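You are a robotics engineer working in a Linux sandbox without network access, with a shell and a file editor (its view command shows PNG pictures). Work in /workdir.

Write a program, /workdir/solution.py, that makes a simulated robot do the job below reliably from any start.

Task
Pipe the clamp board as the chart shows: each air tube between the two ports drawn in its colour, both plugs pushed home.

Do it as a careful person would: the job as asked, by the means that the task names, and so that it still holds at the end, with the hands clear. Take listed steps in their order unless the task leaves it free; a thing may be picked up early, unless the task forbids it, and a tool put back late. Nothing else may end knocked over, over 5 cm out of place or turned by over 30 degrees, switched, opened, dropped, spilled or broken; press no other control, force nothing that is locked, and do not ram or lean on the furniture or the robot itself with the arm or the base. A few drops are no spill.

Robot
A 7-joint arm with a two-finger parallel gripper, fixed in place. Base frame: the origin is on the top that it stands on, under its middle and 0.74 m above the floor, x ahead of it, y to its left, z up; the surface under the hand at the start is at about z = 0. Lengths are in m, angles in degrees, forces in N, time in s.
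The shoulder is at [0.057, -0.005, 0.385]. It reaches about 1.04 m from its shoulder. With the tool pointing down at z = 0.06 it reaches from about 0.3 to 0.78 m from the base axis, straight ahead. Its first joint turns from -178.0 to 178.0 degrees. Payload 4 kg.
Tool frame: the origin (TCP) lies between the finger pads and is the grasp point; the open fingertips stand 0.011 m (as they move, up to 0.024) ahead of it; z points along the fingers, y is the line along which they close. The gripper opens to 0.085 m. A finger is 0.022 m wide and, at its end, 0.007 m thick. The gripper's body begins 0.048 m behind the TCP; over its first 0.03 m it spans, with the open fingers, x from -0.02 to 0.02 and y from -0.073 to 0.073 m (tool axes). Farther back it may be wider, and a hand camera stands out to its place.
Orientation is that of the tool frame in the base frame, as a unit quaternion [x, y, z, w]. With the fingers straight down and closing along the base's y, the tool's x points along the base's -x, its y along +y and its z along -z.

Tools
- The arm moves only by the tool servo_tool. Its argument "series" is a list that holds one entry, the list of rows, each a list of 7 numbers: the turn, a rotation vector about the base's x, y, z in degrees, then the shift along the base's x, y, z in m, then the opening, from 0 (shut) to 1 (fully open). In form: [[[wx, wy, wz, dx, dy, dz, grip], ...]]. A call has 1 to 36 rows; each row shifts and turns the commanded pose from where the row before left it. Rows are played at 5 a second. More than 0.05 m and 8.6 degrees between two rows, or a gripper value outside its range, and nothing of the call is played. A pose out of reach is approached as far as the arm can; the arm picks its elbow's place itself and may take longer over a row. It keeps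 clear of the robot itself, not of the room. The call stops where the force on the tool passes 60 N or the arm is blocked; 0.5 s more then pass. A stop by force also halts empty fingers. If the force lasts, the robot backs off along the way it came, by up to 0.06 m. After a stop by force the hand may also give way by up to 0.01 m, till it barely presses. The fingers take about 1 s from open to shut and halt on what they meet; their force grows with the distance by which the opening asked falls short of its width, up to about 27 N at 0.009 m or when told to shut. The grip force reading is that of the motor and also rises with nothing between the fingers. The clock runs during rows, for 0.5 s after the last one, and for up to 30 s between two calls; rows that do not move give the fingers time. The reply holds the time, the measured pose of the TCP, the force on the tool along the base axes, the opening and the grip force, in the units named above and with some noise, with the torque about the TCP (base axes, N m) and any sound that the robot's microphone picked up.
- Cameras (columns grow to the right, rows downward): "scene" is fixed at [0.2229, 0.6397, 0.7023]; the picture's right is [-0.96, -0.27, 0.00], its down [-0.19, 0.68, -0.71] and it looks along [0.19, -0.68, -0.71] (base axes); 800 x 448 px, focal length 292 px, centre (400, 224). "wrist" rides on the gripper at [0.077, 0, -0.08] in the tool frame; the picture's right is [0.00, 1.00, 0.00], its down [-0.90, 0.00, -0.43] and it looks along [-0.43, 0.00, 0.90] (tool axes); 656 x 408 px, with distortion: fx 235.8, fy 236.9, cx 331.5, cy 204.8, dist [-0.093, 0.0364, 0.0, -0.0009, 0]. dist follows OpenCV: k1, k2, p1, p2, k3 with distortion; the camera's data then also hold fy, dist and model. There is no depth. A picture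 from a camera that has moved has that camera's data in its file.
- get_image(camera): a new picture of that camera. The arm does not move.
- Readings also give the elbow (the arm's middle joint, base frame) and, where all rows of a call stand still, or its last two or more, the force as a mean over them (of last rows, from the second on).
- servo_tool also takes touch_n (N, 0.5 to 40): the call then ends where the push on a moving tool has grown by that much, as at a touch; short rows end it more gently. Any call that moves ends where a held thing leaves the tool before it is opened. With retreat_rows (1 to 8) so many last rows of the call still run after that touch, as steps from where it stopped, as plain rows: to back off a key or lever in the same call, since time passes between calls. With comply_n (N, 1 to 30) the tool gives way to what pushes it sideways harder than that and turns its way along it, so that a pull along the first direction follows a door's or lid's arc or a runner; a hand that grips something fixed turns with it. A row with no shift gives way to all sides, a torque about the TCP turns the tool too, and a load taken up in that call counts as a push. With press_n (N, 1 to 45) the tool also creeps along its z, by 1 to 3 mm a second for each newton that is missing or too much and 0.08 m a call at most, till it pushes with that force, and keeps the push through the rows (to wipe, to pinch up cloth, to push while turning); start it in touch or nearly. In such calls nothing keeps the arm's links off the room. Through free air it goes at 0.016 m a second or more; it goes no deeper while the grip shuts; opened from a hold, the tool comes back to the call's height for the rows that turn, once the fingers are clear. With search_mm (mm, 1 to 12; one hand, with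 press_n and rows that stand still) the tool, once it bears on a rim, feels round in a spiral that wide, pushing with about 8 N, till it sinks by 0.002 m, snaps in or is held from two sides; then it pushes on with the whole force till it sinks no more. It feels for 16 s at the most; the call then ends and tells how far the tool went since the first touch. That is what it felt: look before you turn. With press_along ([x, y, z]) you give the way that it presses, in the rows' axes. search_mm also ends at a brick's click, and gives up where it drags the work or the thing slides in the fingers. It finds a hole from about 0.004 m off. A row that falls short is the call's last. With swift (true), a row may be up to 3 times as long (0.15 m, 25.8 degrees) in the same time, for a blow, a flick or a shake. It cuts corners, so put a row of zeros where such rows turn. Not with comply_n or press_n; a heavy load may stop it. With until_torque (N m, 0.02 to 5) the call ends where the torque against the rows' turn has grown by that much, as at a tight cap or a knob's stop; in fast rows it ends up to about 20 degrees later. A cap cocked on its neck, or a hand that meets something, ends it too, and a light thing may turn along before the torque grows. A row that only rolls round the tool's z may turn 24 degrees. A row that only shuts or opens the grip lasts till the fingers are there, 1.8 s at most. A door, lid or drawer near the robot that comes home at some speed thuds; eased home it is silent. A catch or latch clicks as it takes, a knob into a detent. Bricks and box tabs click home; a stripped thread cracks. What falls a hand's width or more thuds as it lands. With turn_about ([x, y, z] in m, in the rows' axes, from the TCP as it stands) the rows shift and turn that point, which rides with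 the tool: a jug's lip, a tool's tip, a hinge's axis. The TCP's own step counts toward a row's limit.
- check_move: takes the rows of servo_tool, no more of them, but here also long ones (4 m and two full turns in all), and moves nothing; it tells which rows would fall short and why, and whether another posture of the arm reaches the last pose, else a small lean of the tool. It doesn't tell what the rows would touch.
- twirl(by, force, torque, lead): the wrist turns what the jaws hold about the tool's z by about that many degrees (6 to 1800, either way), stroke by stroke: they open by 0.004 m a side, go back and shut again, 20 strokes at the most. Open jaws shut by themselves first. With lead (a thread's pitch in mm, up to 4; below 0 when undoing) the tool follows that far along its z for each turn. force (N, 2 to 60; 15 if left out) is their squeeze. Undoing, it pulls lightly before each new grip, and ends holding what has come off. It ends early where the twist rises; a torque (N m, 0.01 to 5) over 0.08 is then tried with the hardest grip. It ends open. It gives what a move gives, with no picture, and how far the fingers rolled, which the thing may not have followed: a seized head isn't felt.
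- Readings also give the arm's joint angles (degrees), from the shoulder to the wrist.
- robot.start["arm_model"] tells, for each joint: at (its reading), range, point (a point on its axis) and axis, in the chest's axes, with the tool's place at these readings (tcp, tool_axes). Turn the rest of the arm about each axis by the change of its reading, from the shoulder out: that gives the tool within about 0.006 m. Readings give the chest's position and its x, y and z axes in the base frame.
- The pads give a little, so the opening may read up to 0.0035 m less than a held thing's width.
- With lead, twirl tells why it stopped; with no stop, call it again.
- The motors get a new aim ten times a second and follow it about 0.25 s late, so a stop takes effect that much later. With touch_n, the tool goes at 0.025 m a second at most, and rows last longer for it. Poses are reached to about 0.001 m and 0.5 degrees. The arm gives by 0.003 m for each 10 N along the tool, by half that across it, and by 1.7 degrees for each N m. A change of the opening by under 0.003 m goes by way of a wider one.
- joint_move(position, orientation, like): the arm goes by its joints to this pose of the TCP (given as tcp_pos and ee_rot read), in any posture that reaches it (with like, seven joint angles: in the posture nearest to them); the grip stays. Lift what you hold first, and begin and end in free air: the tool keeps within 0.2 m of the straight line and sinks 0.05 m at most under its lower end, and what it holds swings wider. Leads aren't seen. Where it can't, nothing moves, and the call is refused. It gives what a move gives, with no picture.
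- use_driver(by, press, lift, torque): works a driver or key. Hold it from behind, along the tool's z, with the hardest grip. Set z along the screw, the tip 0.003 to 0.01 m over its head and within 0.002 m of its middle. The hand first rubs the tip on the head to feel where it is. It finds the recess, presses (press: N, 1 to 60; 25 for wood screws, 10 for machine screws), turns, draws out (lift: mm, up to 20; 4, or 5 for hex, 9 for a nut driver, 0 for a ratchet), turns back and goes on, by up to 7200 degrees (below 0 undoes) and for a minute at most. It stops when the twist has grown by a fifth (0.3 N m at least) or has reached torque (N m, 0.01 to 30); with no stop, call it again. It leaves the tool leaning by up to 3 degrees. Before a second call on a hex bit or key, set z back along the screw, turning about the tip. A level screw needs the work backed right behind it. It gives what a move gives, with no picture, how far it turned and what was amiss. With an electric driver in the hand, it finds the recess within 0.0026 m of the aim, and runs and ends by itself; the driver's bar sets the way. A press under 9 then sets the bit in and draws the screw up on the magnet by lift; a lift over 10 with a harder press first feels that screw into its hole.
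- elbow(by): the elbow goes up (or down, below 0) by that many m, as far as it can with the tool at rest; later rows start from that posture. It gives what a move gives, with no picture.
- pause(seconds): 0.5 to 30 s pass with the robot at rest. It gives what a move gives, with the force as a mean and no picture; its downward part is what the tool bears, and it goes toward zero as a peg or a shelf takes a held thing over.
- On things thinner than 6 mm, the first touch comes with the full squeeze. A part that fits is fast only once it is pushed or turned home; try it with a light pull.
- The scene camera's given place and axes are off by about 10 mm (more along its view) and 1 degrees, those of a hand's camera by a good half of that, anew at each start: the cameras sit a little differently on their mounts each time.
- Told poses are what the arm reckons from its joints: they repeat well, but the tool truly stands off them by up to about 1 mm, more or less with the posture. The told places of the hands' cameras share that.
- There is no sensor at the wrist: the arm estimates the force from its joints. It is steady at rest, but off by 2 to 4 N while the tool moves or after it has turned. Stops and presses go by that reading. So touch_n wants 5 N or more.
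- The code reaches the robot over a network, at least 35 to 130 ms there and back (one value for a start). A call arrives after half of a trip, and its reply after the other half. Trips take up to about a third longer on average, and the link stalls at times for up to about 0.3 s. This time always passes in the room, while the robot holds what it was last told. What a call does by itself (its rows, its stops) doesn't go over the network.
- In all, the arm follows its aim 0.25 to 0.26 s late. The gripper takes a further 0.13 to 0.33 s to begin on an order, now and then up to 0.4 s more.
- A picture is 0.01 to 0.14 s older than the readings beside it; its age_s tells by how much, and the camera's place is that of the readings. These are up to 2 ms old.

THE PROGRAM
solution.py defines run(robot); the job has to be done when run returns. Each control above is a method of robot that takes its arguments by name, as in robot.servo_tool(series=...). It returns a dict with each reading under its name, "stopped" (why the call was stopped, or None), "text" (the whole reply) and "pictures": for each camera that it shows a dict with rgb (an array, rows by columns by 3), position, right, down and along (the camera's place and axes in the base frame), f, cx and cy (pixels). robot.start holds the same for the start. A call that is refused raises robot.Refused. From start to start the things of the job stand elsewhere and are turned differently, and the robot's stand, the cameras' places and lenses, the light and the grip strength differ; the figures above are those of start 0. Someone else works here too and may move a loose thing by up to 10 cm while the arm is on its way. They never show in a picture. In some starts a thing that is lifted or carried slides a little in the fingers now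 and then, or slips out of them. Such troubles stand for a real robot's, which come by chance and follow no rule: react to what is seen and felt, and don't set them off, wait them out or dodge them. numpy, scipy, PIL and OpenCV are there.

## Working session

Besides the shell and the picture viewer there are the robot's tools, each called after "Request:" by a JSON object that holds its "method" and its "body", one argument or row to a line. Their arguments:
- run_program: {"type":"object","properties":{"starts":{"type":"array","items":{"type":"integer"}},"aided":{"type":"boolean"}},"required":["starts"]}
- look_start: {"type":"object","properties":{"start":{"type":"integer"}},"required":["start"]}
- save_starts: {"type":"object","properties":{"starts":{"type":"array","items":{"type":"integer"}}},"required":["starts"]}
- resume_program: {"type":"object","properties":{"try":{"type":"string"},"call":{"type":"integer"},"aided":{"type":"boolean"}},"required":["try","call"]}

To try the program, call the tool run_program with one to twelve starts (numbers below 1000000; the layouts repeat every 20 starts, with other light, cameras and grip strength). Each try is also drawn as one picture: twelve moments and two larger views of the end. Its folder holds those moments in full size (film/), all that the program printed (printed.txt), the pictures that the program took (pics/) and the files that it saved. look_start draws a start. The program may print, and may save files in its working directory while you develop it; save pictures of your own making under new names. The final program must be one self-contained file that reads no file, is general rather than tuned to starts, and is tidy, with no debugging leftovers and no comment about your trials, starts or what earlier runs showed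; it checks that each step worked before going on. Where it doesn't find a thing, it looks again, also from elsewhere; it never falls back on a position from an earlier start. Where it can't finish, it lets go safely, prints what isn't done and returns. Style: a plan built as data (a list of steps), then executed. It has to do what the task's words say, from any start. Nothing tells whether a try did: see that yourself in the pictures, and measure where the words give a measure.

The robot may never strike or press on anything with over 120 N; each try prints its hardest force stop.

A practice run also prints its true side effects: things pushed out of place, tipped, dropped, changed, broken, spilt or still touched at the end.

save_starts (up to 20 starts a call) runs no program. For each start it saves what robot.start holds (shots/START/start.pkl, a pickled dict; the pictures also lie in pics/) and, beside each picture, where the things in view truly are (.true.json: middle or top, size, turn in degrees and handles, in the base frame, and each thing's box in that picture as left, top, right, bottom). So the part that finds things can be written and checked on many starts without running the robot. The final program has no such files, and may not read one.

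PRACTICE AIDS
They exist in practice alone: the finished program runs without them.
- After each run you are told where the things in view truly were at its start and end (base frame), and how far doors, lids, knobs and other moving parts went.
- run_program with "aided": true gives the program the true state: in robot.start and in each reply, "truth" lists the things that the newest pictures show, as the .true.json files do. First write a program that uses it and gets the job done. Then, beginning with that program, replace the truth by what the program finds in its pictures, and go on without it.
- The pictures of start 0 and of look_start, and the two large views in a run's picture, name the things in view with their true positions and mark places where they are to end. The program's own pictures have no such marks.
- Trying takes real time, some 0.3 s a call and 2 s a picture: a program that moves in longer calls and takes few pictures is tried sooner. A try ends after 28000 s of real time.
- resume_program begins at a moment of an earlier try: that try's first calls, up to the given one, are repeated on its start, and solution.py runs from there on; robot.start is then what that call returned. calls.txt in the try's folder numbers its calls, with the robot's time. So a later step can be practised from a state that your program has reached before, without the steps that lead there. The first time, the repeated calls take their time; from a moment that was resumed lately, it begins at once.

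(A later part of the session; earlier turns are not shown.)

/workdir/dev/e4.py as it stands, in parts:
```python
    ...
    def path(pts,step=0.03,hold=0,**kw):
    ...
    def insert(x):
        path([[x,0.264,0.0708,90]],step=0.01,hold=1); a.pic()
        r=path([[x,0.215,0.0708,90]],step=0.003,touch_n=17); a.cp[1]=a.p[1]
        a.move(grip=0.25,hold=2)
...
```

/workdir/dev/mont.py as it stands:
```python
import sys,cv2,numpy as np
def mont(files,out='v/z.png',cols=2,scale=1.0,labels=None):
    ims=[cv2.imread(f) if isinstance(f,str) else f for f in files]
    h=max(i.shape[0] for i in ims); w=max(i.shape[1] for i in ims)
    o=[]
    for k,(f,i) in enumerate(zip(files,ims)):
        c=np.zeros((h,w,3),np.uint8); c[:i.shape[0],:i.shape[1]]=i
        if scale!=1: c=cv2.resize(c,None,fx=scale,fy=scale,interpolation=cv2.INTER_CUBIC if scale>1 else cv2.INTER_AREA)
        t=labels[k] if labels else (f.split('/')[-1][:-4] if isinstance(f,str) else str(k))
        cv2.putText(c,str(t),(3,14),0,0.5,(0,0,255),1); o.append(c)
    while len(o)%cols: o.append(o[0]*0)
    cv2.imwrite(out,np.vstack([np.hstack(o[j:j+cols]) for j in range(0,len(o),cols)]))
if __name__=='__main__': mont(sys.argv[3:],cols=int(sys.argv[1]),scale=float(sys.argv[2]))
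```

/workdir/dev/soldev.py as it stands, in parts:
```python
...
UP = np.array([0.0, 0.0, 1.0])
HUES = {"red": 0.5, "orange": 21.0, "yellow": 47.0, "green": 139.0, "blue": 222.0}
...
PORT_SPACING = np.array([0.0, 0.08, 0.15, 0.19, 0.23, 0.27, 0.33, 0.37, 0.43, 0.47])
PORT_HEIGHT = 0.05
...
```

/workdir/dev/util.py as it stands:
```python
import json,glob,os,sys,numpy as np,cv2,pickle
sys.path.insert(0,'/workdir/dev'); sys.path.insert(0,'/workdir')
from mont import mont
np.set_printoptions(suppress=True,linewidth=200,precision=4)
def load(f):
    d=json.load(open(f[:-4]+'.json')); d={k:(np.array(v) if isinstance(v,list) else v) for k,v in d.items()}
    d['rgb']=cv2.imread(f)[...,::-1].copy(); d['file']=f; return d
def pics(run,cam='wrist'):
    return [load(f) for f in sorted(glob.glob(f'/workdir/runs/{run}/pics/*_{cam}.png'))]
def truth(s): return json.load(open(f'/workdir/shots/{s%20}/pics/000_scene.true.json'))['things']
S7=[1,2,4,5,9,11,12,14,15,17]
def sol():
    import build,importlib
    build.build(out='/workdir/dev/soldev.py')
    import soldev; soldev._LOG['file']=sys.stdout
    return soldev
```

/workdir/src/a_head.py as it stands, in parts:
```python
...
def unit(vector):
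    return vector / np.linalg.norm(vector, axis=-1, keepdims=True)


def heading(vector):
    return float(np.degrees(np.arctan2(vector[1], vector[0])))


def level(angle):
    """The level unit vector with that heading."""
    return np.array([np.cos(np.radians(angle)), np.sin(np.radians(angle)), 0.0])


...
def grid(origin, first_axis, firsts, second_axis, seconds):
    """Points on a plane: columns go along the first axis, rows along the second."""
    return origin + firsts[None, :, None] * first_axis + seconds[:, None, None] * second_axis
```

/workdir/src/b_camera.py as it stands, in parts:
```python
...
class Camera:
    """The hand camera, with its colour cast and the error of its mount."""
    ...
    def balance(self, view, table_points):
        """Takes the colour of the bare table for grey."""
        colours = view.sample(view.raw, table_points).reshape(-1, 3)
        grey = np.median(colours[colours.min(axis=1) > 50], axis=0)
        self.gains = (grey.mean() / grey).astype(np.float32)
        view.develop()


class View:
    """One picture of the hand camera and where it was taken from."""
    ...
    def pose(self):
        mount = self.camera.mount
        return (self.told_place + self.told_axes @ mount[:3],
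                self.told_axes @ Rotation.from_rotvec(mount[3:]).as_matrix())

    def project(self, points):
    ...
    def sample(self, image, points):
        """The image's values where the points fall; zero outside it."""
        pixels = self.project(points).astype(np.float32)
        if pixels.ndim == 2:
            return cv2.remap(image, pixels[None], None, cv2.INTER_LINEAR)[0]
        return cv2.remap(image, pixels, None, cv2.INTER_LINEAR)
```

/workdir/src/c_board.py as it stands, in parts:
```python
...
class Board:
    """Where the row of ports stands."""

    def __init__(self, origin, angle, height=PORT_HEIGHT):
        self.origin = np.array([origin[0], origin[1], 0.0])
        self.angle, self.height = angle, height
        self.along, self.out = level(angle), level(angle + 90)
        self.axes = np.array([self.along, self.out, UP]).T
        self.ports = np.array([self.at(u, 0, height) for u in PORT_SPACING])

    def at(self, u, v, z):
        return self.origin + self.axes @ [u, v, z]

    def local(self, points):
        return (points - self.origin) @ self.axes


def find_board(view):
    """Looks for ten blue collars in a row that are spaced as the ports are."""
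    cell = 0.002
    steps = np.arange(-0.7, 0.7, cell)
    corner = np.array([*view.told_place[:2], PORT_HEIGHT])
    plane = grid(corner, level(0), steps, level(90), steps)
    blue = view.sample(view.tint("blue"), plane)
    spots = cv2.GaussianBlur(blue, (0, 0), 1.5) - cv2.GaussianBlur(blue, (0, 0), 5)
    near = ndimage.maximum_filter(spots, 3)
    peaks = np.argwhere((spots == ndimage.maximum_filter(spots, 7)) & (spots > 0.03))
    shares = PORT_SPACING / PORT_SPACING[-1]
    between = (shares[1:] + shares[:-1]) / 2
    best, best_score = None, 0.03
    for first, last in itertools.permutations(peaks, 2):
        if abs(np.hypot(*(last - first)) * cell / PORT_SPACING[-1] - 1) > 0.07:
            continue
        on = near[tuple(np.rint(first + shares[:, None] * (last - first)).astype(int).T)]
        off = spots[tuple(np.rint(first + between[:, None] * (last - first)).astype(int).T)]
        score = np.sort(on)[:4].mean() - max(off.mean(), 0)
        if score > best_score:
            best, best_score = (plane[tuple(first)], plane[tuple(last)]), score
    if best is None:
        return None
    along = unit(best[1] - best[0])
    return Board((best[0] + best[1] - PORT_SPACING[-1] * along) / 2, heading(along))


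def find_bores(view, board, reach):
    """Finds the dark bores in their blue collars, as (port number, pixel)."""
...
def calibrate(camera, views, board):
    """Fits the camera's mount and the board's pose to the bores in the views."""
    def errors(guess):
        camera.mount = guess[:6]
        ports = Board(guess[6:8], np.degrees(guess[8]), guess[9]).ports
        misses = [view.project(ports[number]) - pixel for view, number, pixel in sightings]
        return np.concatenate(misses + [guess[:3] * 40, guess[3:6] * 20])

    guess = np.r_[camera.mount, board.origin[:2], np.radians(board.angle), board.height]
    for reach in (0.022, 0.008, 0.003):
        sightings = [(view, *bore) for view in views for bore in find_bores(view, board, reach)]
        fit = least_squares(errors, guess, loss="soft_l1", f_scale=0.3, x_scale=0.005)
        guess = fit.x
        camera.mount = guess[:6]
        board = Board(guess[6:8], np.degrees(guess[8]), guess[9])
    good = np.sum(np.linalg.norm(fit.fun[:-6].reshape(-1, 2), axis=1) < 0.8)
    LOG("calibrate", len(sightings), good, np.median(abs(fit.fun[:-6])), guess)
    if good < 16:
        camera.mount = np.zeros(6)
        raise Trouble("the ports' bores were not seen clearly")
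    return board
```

```bash
cd /workdir && cat > dev/p2.py <<'EOF'
from util import *
S=sol()
cal=pickle.load(open('dev/cal7.pkl','rb'))
tiles=[];lab=[]
for s in [1,15,11]:
    P=pics(f'007_start{s}'); cam=S.Camera(None); cam.mount,cam.gains,o,a,h=cal[s]; b=S.Board(o,a,h)
    print(s,P[1]['f'],P[1]['dist'],[p.get('age_s') for p in P[6:14]])
    for i,p in enumerate(P[6:14]):
        v=S.View(p,cam); f=S.find_bores(v,b,0.003)
        print('  ',i,[(n,*np.round(v.project(b.ports[n])-px,1).tolist()) for n,px in f])
        st=np.arange(-0.012,0.012,0.0002)
        if i in(2,3):
          for n,px in f:
            t=np.clip(v.sample(v.rgb,S.grid(b.ports[n],b.along,st,-S.UP,st))*1.5,0,255).astype('u1')[...,::-1].copy(); cv2.circle(t,(60,60),20,(0,255,255),1); tiles.append(t); lab.append(f'{s},{i},{n}')
mont(tiles,cols=12,labels=lab)
EOF
python3 dev/p2.py
```

```text
1 235.8 [-0.093   0.0364  0.     -0.0009  0.    ] [0.109, 0.085, 0.084, 0.092, 0.099, 0.108, 0.097, 0.11]
   0 [(0, 0.0, 0.0), (1, -0.5, -0.3), (2, -0.2, -0.3), (3, -0.3, -0.3), (4, -0.4, -0.0)]
   1 [(0, 0.1, 0.6), (1, 0.0, 0.0), (2, 0.0, 0.0), (3, 0.0, 0.0), (4, 0.0, 0.0), (5, 0.0, 0.0)]
   2 [(0, -0.4, 0.3), (2, -0.4, -0.3), (3, -0.5, -0.3), (5, 0.0, 0.0), (6, 0.0, 0.0)]
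   3 [(1, 0.7, 0.0), (2, 0.4, 0.0), (3, 0.4, 0.0), (4, 0.4, -0.4), (5, 0.8, -0.0), (6, 0.8, -0.0), (7, 0.8, -0.0)]
   4 [(1, -0.8, 0.3), (2, -0.8, -0.7), (3, 0.3, 0.3), (4, -0.4, -0.3), (5, -0.4, 0.0), (7, -0.1, 0.3), (8, -0.0, 0.3)]
   5 [(3, 0.3, 0.5), (4, 0.5, 0.1), (5, 0.0, 0.0), (6, 0.1, 0.4), (7, 0.7, 0.1), (8, 1.1, -0.0)]
   6 [(3, 0.0, 0.3), (4, 0.0, 0.0), (6, 0.0, 0.0), (7, 0.0, 0.3), (9, -0.6, 1.3)]
   7 [(5, 0.4, -0.3), (6, 0.0, 0.0), (8, -0.4, -0.3), (9, -0.5, -0.3)]
15 235.8 [-0.093   0.0364  0.     -0.0009  0.    ] [0.125, 0.13, 0.111, 0.126, 0.108, 0.133, 0.114, 0.11]
   0 [(0, 0.0, 0.0), (1, -0.4, 0.0), (2, -0.2, -0.3), (3, -0.3, -0.3), (4, -0.5, -0.3)]
   1 [(0, 0.0, 0.0), (1, 0.0, 0.0), (2, 0.0, 0.0), (3, 0.0, 0.3), (4, 0.3, 0.4), (5, 0.1, 0.3)]
   2 [(0, 0.0, 0.0), (2, -0.4, -0.3), (3, -0.0, -0.3), (4, -0.4, 0.0), (5, 0.8, -2.6), (6, -0.4, 0.0)]
   3 [(1, 0.4, 0.0), (2, 0.4, 0.0), (3, 0.4, 0.0), (4, 0.4, -0.0), (5, 0.0, 0.0), (6, 0.0, 0.0), (7, 0.2, 0.4)]
   4 [(1, 0.0, 0.3), (3, 0.3, 0.3), (4, 0.0, 0.0), (5, 0.0, 0.0), (7, -0.1, 0.3), (8, 0.4, 0.6)]
   5 [(3, 0.2, 0.2), (4, -0.0, 0.3), (5, 0.0, 0.0), (6, -0.4, 0.2), (7, 0.5, -0.2), (8, 0.7, -0.3)]
   6 [(3, 0.1, 0.6), (4, 0.1, 0.3), (6, -0.1, 0.3), (7, 0.0, 0.3), (9, -0.4, 1.0)]
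   7 [(5, 0.5, -0.7), (6, 0.1, -0.6), (8, -0.3, -0.7), (9, -0.5, -0.7)]
11 235.8 [-0.093   0.0364  0.     -0.0009  0.    ] [0.047, 0.022, 0.041, 0.05, 0.026, 0.034, 0.053, 0.032]
   0 [(0, 0.0, 0.0), (1, -0.4, 0.0), (2, -0.4, 0.0), (3, -0.4, 0.0), (4, -0.5, -0.0)]
   1 [(0, 0.0, 0.0), (1, 0.0, 0.0), (2, 0.0, 0.0), (3, 0.0, 0.0), (4, 0.0, 0.0), (5, 0.0, 0.0)]
   2 [(0, 0.0, 0.0), (2, 0.1, -0.4), (3, -0.0, -0.4), (4, -0.9, 0.0), (6, 0.0, -0.4), (7, 0.5, 0.0)]
   3 [(1, 0.0, 0.0), (2, 0.0, 0.0), (3, 0.0, 0.0), (4, 0.0, 0.0), (5, 0.0, 0.0), (6, 0.0, 0.0), (7, 0.0, 0.0)]
   4 [(1, 0.0, 0.0), (3, 1.2, 0.4), (4, 0.5, -0.4), (5, 0.4, -0.4), (7, 0.0, 0.0), (8, 0.5, 0.7)]
   5 [(3, -0.1, 0.3), (4, -0.3, 0.1), (5, 0.0, 0.4), (6, -0.4, 0.2), (7, 0.0, 0.0), (8, 0.0, 0.0)]
   6 [(3, 0.0, 0.0), (4, 0.0, 0.0), (6, 0.5, -0.0), (7, 0.5, -0.0), (9, -0.1, 1.4)]
   7 [(5, 0.0, -0.4), (6, 0.0, 0.0), (8, 0.0, 0.0), (9, 0.0, 0.0)]
```

View /workdir/v/z.png

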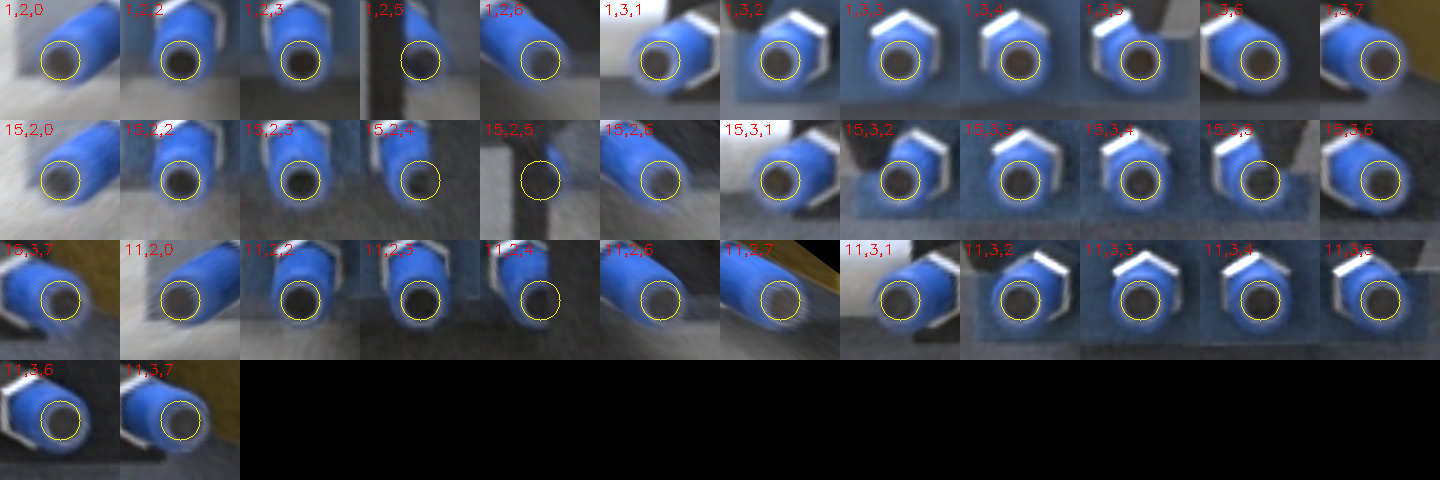

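```bash
cd /workdir && python3 -c "
import sys; sys.path.insert(0,'dev')
from util import *
ims=[pics('007_start9')[k]['rgb'][...,::-1] for k in (2,3,4,5)]+[pics('007_start2')[k]['rgb'][...,::-1] for k in (2,3)]
mont(ims,cols=3,scale=1)
"
```

```text
(no output)
```

View /workdir/v/z.png

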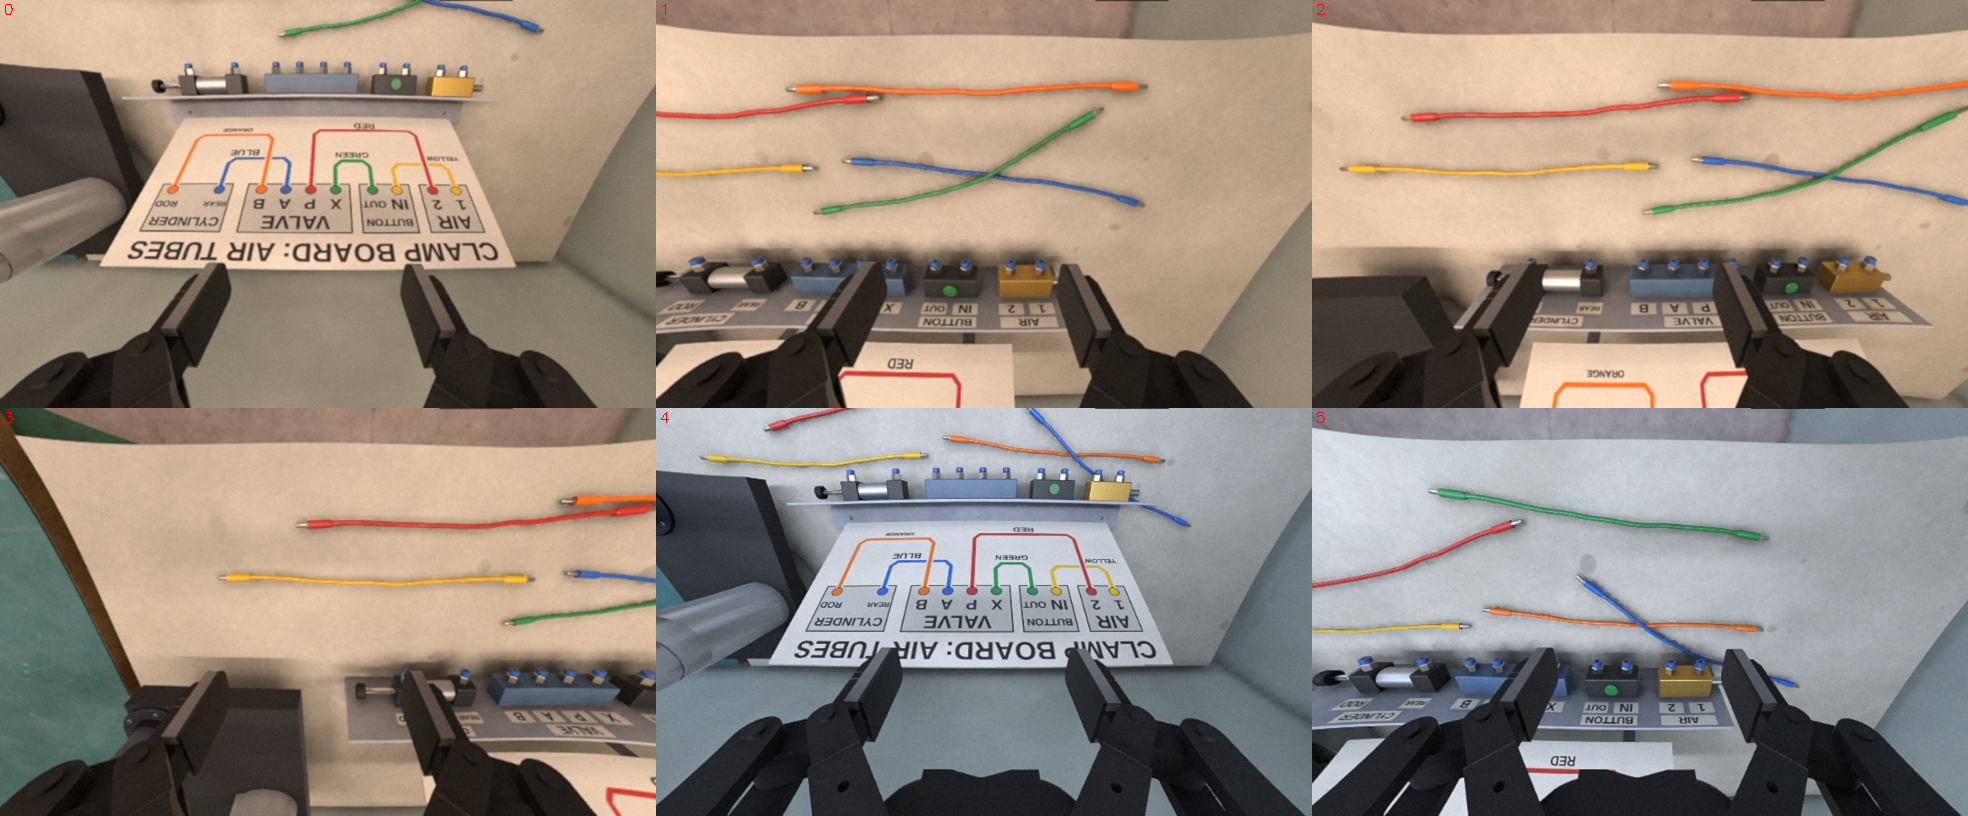

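```bash
cd /workdir && python3 - <<'EOF'
import re
s=open('src/c_board.py').read()
s=s.replace('''    def __init__(self, origin, angle, height=PORT_HEIGHT):
        self.origin = np.array([origin[0], origin[1], 0.0])
        self.angle, self.height = angle, height
''','''    def __init__(self, origin, angle):
        self.origin, self.angle = np.array(origin, float), angle
''').replace("self.at(u, 0, height)","self.at(u, 0, PORT_HEIGHT)")
s=s.replace("Board((best[0] + best[1] - PORT_SPACING[-1] * along) / 2, heading(along))","Board((best[0] + best[1] - PORT_SPACING[-1] * along) / 2 - PORT_HEIGHT * UP, heading(along))")
s=s.replace("Board(guess[6:8], np.degrees(guess[8]), guess[9])","Board(guess[6:9], np.degrees(guess[9]))")
s=s.replace("np.r_[camera.mount, board.origin[:2], np.radians(board.angle), board.height]","np.r_[camera.mount, board.origin, np.radians(board.angle)]")
s+='''

def read_chart(view, board):
    """Reads the row of coloured dots on the chart, as {colour: its two port numbers}."""
    cell = 0.001
    slope = unit(0.2 * UP - 0.13 * board.out)
    sheet = grid(board.at(0, -0.08, 0.116), board.along, np.arange(-0.03, 0.5, cell),
                 slope, np.arange(0, 0.25, cell))
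    dots = []
    for colour in HUES:
        tint = cv2.GaussianBlur(view.sample(view.tint(colour), sheet), (0, 0), 3.5)
        for _ in range(2):
            row, column = np.unravel_index(tint.argmax(), tint.shape)
            dots.append((column * cell, row * cell, colour))
            cv2.circle(tint, (int(column), int(row)), 18, 0, -1)
    dots.sort()
    places = np.array([dot[:2] for dot in dots])
    line = np.polyfit(PORT_SPACING, places, 1)
    if np.abs(np.outer(PORT_SPACING, line[0]) + line[1] - places).max() > 0.008:
        return None
    return {colour: [n for n, dot in enumerate(dots) if dot[2] == colour] for colour in HUES}


def table_depth(view, board):
    """How far the table reaches out in front of the ports."""
    outs = np.arange(0.1, 0.4, 0.002)
    strip = grid(board.origin, board.along, np.arange(-0.1, 0.45, 0.005), board.out, outs)
    shade = np.log(np.median(view.sample(view.rgb, strip), axis=1) + 5)
    change = np.linalg.norm(shade[4:] - shade[:-4], axis=1)
    edges = np.flatnonzero((change > 0.15) & (change == ndimage.maximum_filter(change, 7)))
    return outs[edges[0] + 2] if len(edges) else outs[-1]
'''
open('src/c_board.py','w').write(s)
EOF
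cat > src/d_tubes.py <<'EOF'


# ---------------------------------------------------------------- tubes

class Tube:
    """A tube's middle line, as if it lay on the table, from its near end to its far end."""

    STEP = 0.004

    def __init__(self, colour, points, view):
        self.colour, self.points, self.view = colour, points, view
        self.length = self.STEP * (len(points) - 1)
        self.tangents = unit(ndimage.gaussian_filter1d(np.gradient(points, axis=0), 2.5, axis=0))
        stem = np.arange(1, 4)[:, None] * self.STEP
        self.outline = np.vstack([points[0] - stem * self.tangents[2], points,
                                  points[-1] + stem * self.tangents[-3]])

    def hidden_by(self, other):
        """The length over which the other tube's colour shows on this one's line."""
        line = respace(self.points, 0.001)
        return 0.001 * np.sum(self.view.sample(self.view.tint(other.colour), line) > 0.2)

    def lies_under(self, other):
        return self.hidden_by(other) > other.hidden_by(self) + 0.0015


def respace(points, step):
    run = np.r_[0, np.cumsum(np.linalg.norm(np.diff(points, axis=0), axis=1))]
    marks = np.linspace(0, run[-1], max(2, round(run[-1] / step) + 1))
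    return np.array([np.interp(marks, run, column) for column in points.T]).T


def trace(points):
    """The longest smooth line through a cloud of points, bridging short gaps."""
    cells, member = np.unique(np.rint(points / 0.004), axis=0, return_inverse=True)
    weight = np.bincount(member.ravel())
    nodes = np.array([np.bincount(member.ravel(), column) for column in points.T]).T / weight[:, None]
    tree = cKDTree(nodes)
    links = tree.sparse_distance_matrix(tree, 0.07).tocsr()
    links.data *= 1 + links.data / 0.03
    group = csgraph.connected_components(links)[1]
    start = np.flatnonzero(group == np.bincount(group, weight).argmax())[0]
    for _ in range(2):
        way, before = csgraph.dijkstra(links, indices=start, return_predecessors=True)
        start = np.where(np.isfinite(way), way, -1).argmax()
    chain = [start]
    while before[chain[-1]] >= 0:
        chain.append(before[chain[-1]])
    line = respace(nodes[chain], Tube.STEP)
    if len(line) < 15:
        return None
    around = cKDTree(points).query_ball_point(line, 0.009)
    middle = np.array([points[near].mean(axis=0) for near in around if len(near) > 8])
    if len(middle) < 12:
        return None
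    middle = ndimage.gaussian_filter1d(respace(middle[1:-1], Tube.STEP), 1.2, axis=0, mode="nearest")
    ends = []
    for last, inner in ((middle[0], middle[min(5, len(middle) - 1)]), (middle[-1], middle[-6:][0])):
        way = unit(last - inner)
        near = points[np.linalg.norm(points - last, axis=1) < 0.02]
        ends.append(last + way * np.max((near - last) @ way, initial=1e-4))
    return respace(np.vstack([ends[0], middle, ends[1]]), Tube.STEP)


def find_tubes(view, board, colours=HUES):
    """Traces the tubes that the view shows in front of the board."""
    cell = 0.0015
    table = grid(board.at(0, 0, 0.004), board.along, np.arange(-0.45, 0.85, cell),
                 board.out, np.arange(-0.05, 0.3, cell))
    eye = view.pose()[0]
    sight = board.local(table + (eye - table) * 0.038 / eye[2])
    behind_ports = (sight[..., 1] < 0.004) & (sight[..., 0] > -0.04) & (sight[..., 0] < 0.56)
    plain = ndimage.grey_opening(view.sample(view.saturation, table), 21) < 0.15
    tubes = {}
    for colour in colours:
        mask = (view.sample(view.tint(colour), table) > 0.24) & plain & ~behind_ports
        patches = ndimage.label(mask)[0]
        mask &= np.bincount(patches.ravel())[patches] > 30
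        line = trace(table[mask]) if mask.any() else None
        if line is not None and len(line) > 12:
            tubes[colour] = Tube(colour, line[::1 if (line[-1] - line[0]) @ board.along > 0 else -1], view)
    return tubes
EOF
cat >> dev/util.py <<'EOF'
COL={'red':(0,0,255),'orange':(0,140,255),'yellow':(0,220,220),'green':(0,160,0),'blue':(255,60,0)}
def draw(v,tubes,k=1):
    im=cv2.resize(np.clip(v.rgb,0,255).astype('u1')[...,::-1],None,fx=k,fy=k,interpolation=cv2.INTER_CUBIC)
    for t in tubes.values():
        uv=((v.project(t.points)+.5)*k-.5)
        cv2.polylines(im,[np.rint(uv*16).astype('i4')],False,(0,0,0),1,cv2.LINE_AA,4)
        for e in uv[[0,-1]]: cv2.circle(im,tuple(np.rint(e).astype(int).tolist()),5,COL[t.colour],1)
    return im
EOF
cat > dev/p1.py <<'EOF'
from util import *
import time
S=sol()
cal={};ims=[]
for s in S7:
    P=pics(f'007_start{s}'); cam=S.Camera(None); t=time.time()
    v=S.View(P[1],cam)
    st=np.arange(-0.25,0.25,0.01)
    cam.balance(v,S.grid(np.r_[v.told_place[0],0.33,0],S.level(0),st,S.level(90),st*0.5))
    b=S.find_board(v)
    b=S.calibrate(cam,[S.View(p,cam) for p in P[6:14]],b)
    cal[s]=(cam.mount,cam.gains,b.origin,b.angle)
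    print(s,S.read_chart(S.View(P[2],cam),b),S.table_depth(v,b))
    for k in (1,3,5):
        v=S.View(P[k],cam); t=time.time(); T=S.find_tubes(v,b)
        print('   ',k,{c:round(x.length,3) for c,x in T.items()},[(a,c) for a in T for c in T if a!=c and T[a].lies_under(T[c])],round(time.time()-t,2))
        if k!=1 and s in(1,2,4,5,15,17): ims.append(draw(v,T))
pickle.dump(cal,open('dev/cal7.pkl','wb')); mont(ims,cols=3)
EOF
python3 dev/p1.py | grep -v calibrate
```

```text
1 {'red': [4, 8], 'orange': [0, 2], 'yellow': [7, 9], 'green': [5, 6], 'blue': [1, 3]} 0.16400000000000006
    1 {'red': 0.396, 'orange': 0.24, 'yellow': 0.396, 'green': 0.396, 'blue': 0.396} [('orange', 'yellow')] 0.87
    3 {'red': 0.156, 'orange': 0.396, 'yellow': 0.312, 'green': 0.396, 'blue': 0.4} [] 0.87
    5 {'red': 0.4, 'orange': 0.124, 'yellow': 0.4, 'green': 0.1, 'blue': 0.164} [] 0.85
2 {'red': [4, 8], 'orange': [0, 2], 'yellow': [7, 9], 'green': [5, 6], 'blue': [1, 3]} 0.2560000000000001
    1 {'red': 0.396, 'orange': 0.396, 'yellow': 0.392, 'green': 0.392, 'blue': 0.176} [('orange', 'red'), ('orange', 'blue')] 0.89
    3 {'red': 0.308, 'orange': 0.396, 'yellow': 0.224, 'green': 0.396, 'blue': 0.204} [('orange', 'red'), ('orange', 'blue')] 0.92
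    5 {'red': 0.396, 'orange': 0.22, 'yellow': 0.4, 'green': 0.14, 'blue': 0.084} [] 0.84
4 {'red': [4, 8], 'orange': [0, 2], 'yellow': [7, 9], 'green': [5, 6], 'blue': [1, 3]} 0.2600000000000001
    1 {'red': 0.396, 'orange': 0.396, 'yellow': 0.396, 'green': 0.392, 'blue': 0.2} [('orange', 'red'), ('orange', 'blue')] 0.84
    3 {'red': 0.144, 'orange': 0.4, 'yellow': 0.304, 'green': 0.396, 'blue': 0.396} [('orange', 'blue')] 0.85
    5 {'red': 0.4, 'orange': 0.12, 'yellow': 0.4, 'blue': 0.076} [] 0.56
5 {'red': [4, 8], 'orange': [0, 2], 'yellow': [7, 9], 'green': [5, 6], 'blue': [1, 3]} 0.2580000000000001
    1 {'red': 0.396, 'orange': 0.396, 'yellow': 0.396, 'green': 0.396, 'blue': 0.396} [] 0.79
    3 {'red': 0.132, 'orange': 0.4, 'yellow': 0.26, 'green': 0.396, 'blue': 0.396} [] 0.76
    5 {'red': 0.396, 'orange': 0.212, 'yellow': 0.4, 'blue': 0.184} [] 0.55
9 {'red': [4, 8], 'orange': [0, 2], 'yellow': [7, 9], 'green': [5, 6], 'blue': [1, 3]} 0.10400000000000001
    1 {'red': 0.392, 'orange': 0.396, 'yellow': 0.396, 'green': 0.392, 'blue': 0.396} [('blue', 'green')] 0.85
    3 {'red': 0.252, 'orange': 0.4, 'yellow': 0.196, 'green': 0.396, 'blue': 0.4} [('blue', 'green')] 0.85
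    5 {'red': 0.396, 'orange': 0.088, 'yellow': 0.4, 'green': 0.184, 'blue': 0.1} [] 0.81
11 {'red': [4, 8], 'orange': [0, 2], 'yellow': [7, 9], 'green': [5, 6], 'blue': [1, 3]} 0.2580000000000001
    1 {'red': 0.396, 'orange': 0.396, 'yellow': 0.396, 'green': 0.392, 'blue': 0.396} [] 0.83
    3 {'red': 0.184, 'orange': 0.4, 'yellow': 0.324, 'green': 0.396, 'blue': 0.4} [] 0.88
    5 {'red': 0.4, 'orange': 0.084, 'yellow': 0.4, 'green': 0.068, 'blue': 0.12} [] 0.86
12 {'red': [4, 8], 'orange': [0, 2], 'yellow': [7, 9], 'green': [5, 6], 'blue': [1, 3]} 0.2160000000000001
    1 {'red': 0.396, 'orange': 0.396, 'yellow': 0.396, 'green': 0.392, 'blue': 0.396} [] 0.8
    3 {'red': 0.176, 'orange': 0.4, 'yellow': 0.304, 'green': 0.396, 'blue': 0.396} [] 0.8
    5 {'red': 0.396, 'orange': 0.228, 'yellow': 0.4, 'green': 0.132} [] 0.53
14 {'red': [4, 8], 'orange': [0, 2], 'yellow': [7, 9], 'green': [5, 6], 'blue': [1, 3]} 0.2580000000000001
    1 {'red': 0.396, 'orange': 0.4, 'yellow': 0.396, 'green': 0.392, 'blue': 0.4} [] 0.88
    3 {'red': 0.2, 'orange': 0.4, 'yellow': 0.344, 'green': 0.396, 'blue': 0.4} [] 0.91
    5 {'red': 0.396, 'orange': 0.092, 'yellow': 0.4, 'green': 0.092, 'blue': 0.08} [] 0.88
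15 None 0.2600000000000001
    1 {'red': 0.396, 'orange': 0.396, 'yellow': 0.396, 'green': 0.392, 'blue': 0.184} [('green', 'orange'), ('green', 'yellow')] 0.99
    3 {'red': 0.12, 'orange': 0.4, 'yellow': 0.232, 'green': 0.396, 'blue': 0.208} [('green', 'orange'), ('green', 'yellow')] 0.99
    5 {'red': 0.396, 'orange': 0.18, 'yellow': 0.4, 'green': 0.052, 'blue': 0.108} [] 0.96
17 None 0.2600000000000001
    1 {'red': 0.392, 'orange': 0.396, 'yellow': 0.204, 'green': 0.392, 'blue': 0.396} [('orange', 'yellow')] 0.86
    3 {'red': 0.376, 'orange': 0.4, 'yellow': 0.236, 'green': 0.396, 'blue': 0.4} [('orange', 'yellow'), ('orange', 'green')] 0.79
    5 {'red': 0.396, 'yellow': 0.288, 'green': 0.092, 'blue': 0.108} [] 0.56
```

View /workdir/v/z.png

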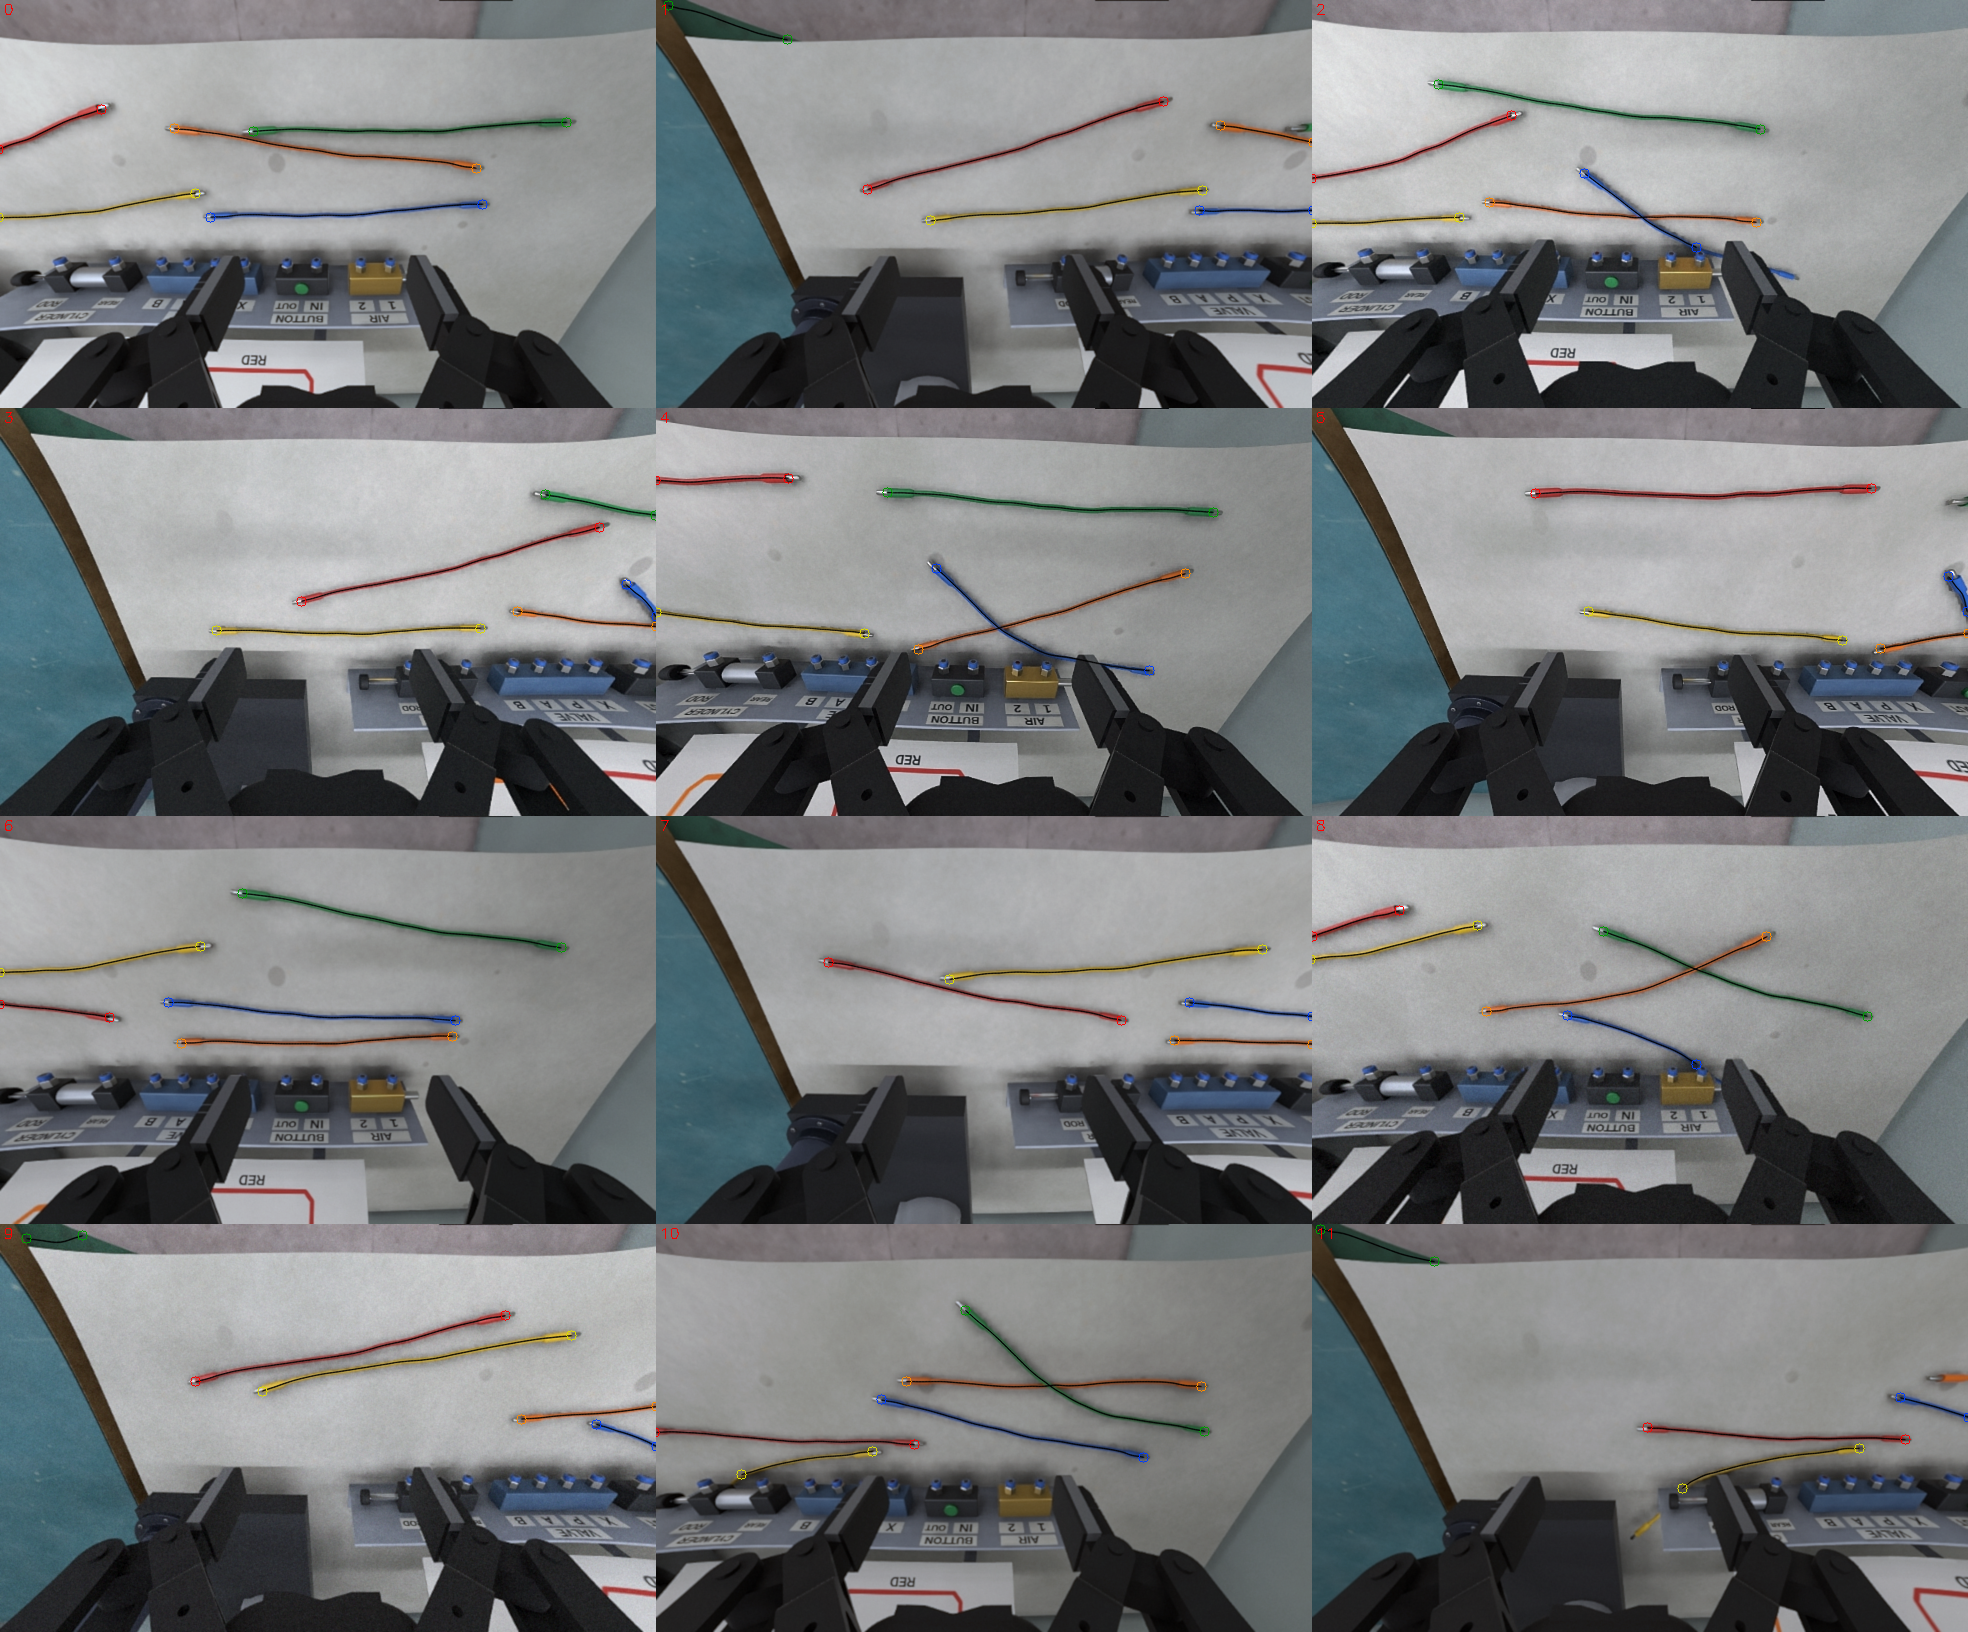

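```bash
cd /workdir && cat > dev/p3.py <<'EOF'
from util import *
S=sol()
cal=pickle.load(open('dev/cal7.pkl','rb')); ims=[]
for s in [1,15,17]:
    P=pics(f'007_start{s}'); cam=S.Camera(None); cam.mount,cam.gains,o,a=cal[s]; board=S.Board(o,a); v=S.View(P[2],cam)
    cell = 0.001
    slope = S.unit(0.2 * S.UP - 0.13 * board.out)
    sheet = S.grid(board.at(0, -0.08, 0.116), board.along, np.arange(-0.03, 0.5, cell), slope, np.arange(0, 0.25, cell))
    ims.append(np.clip(v.sample(v.rgb,sheet),0,255).astype('u1')[...,::-1]); 
    ims.append(cv2.cvtColor(np.clip(v.sample(v.saturation,sheet)*350,0,255).astype('u1'),cv2.COLOR_GRAY2BGR))
mont(ims,cols=2)
EOF
python3 dev/p3.py
```

```text
(no output)
```

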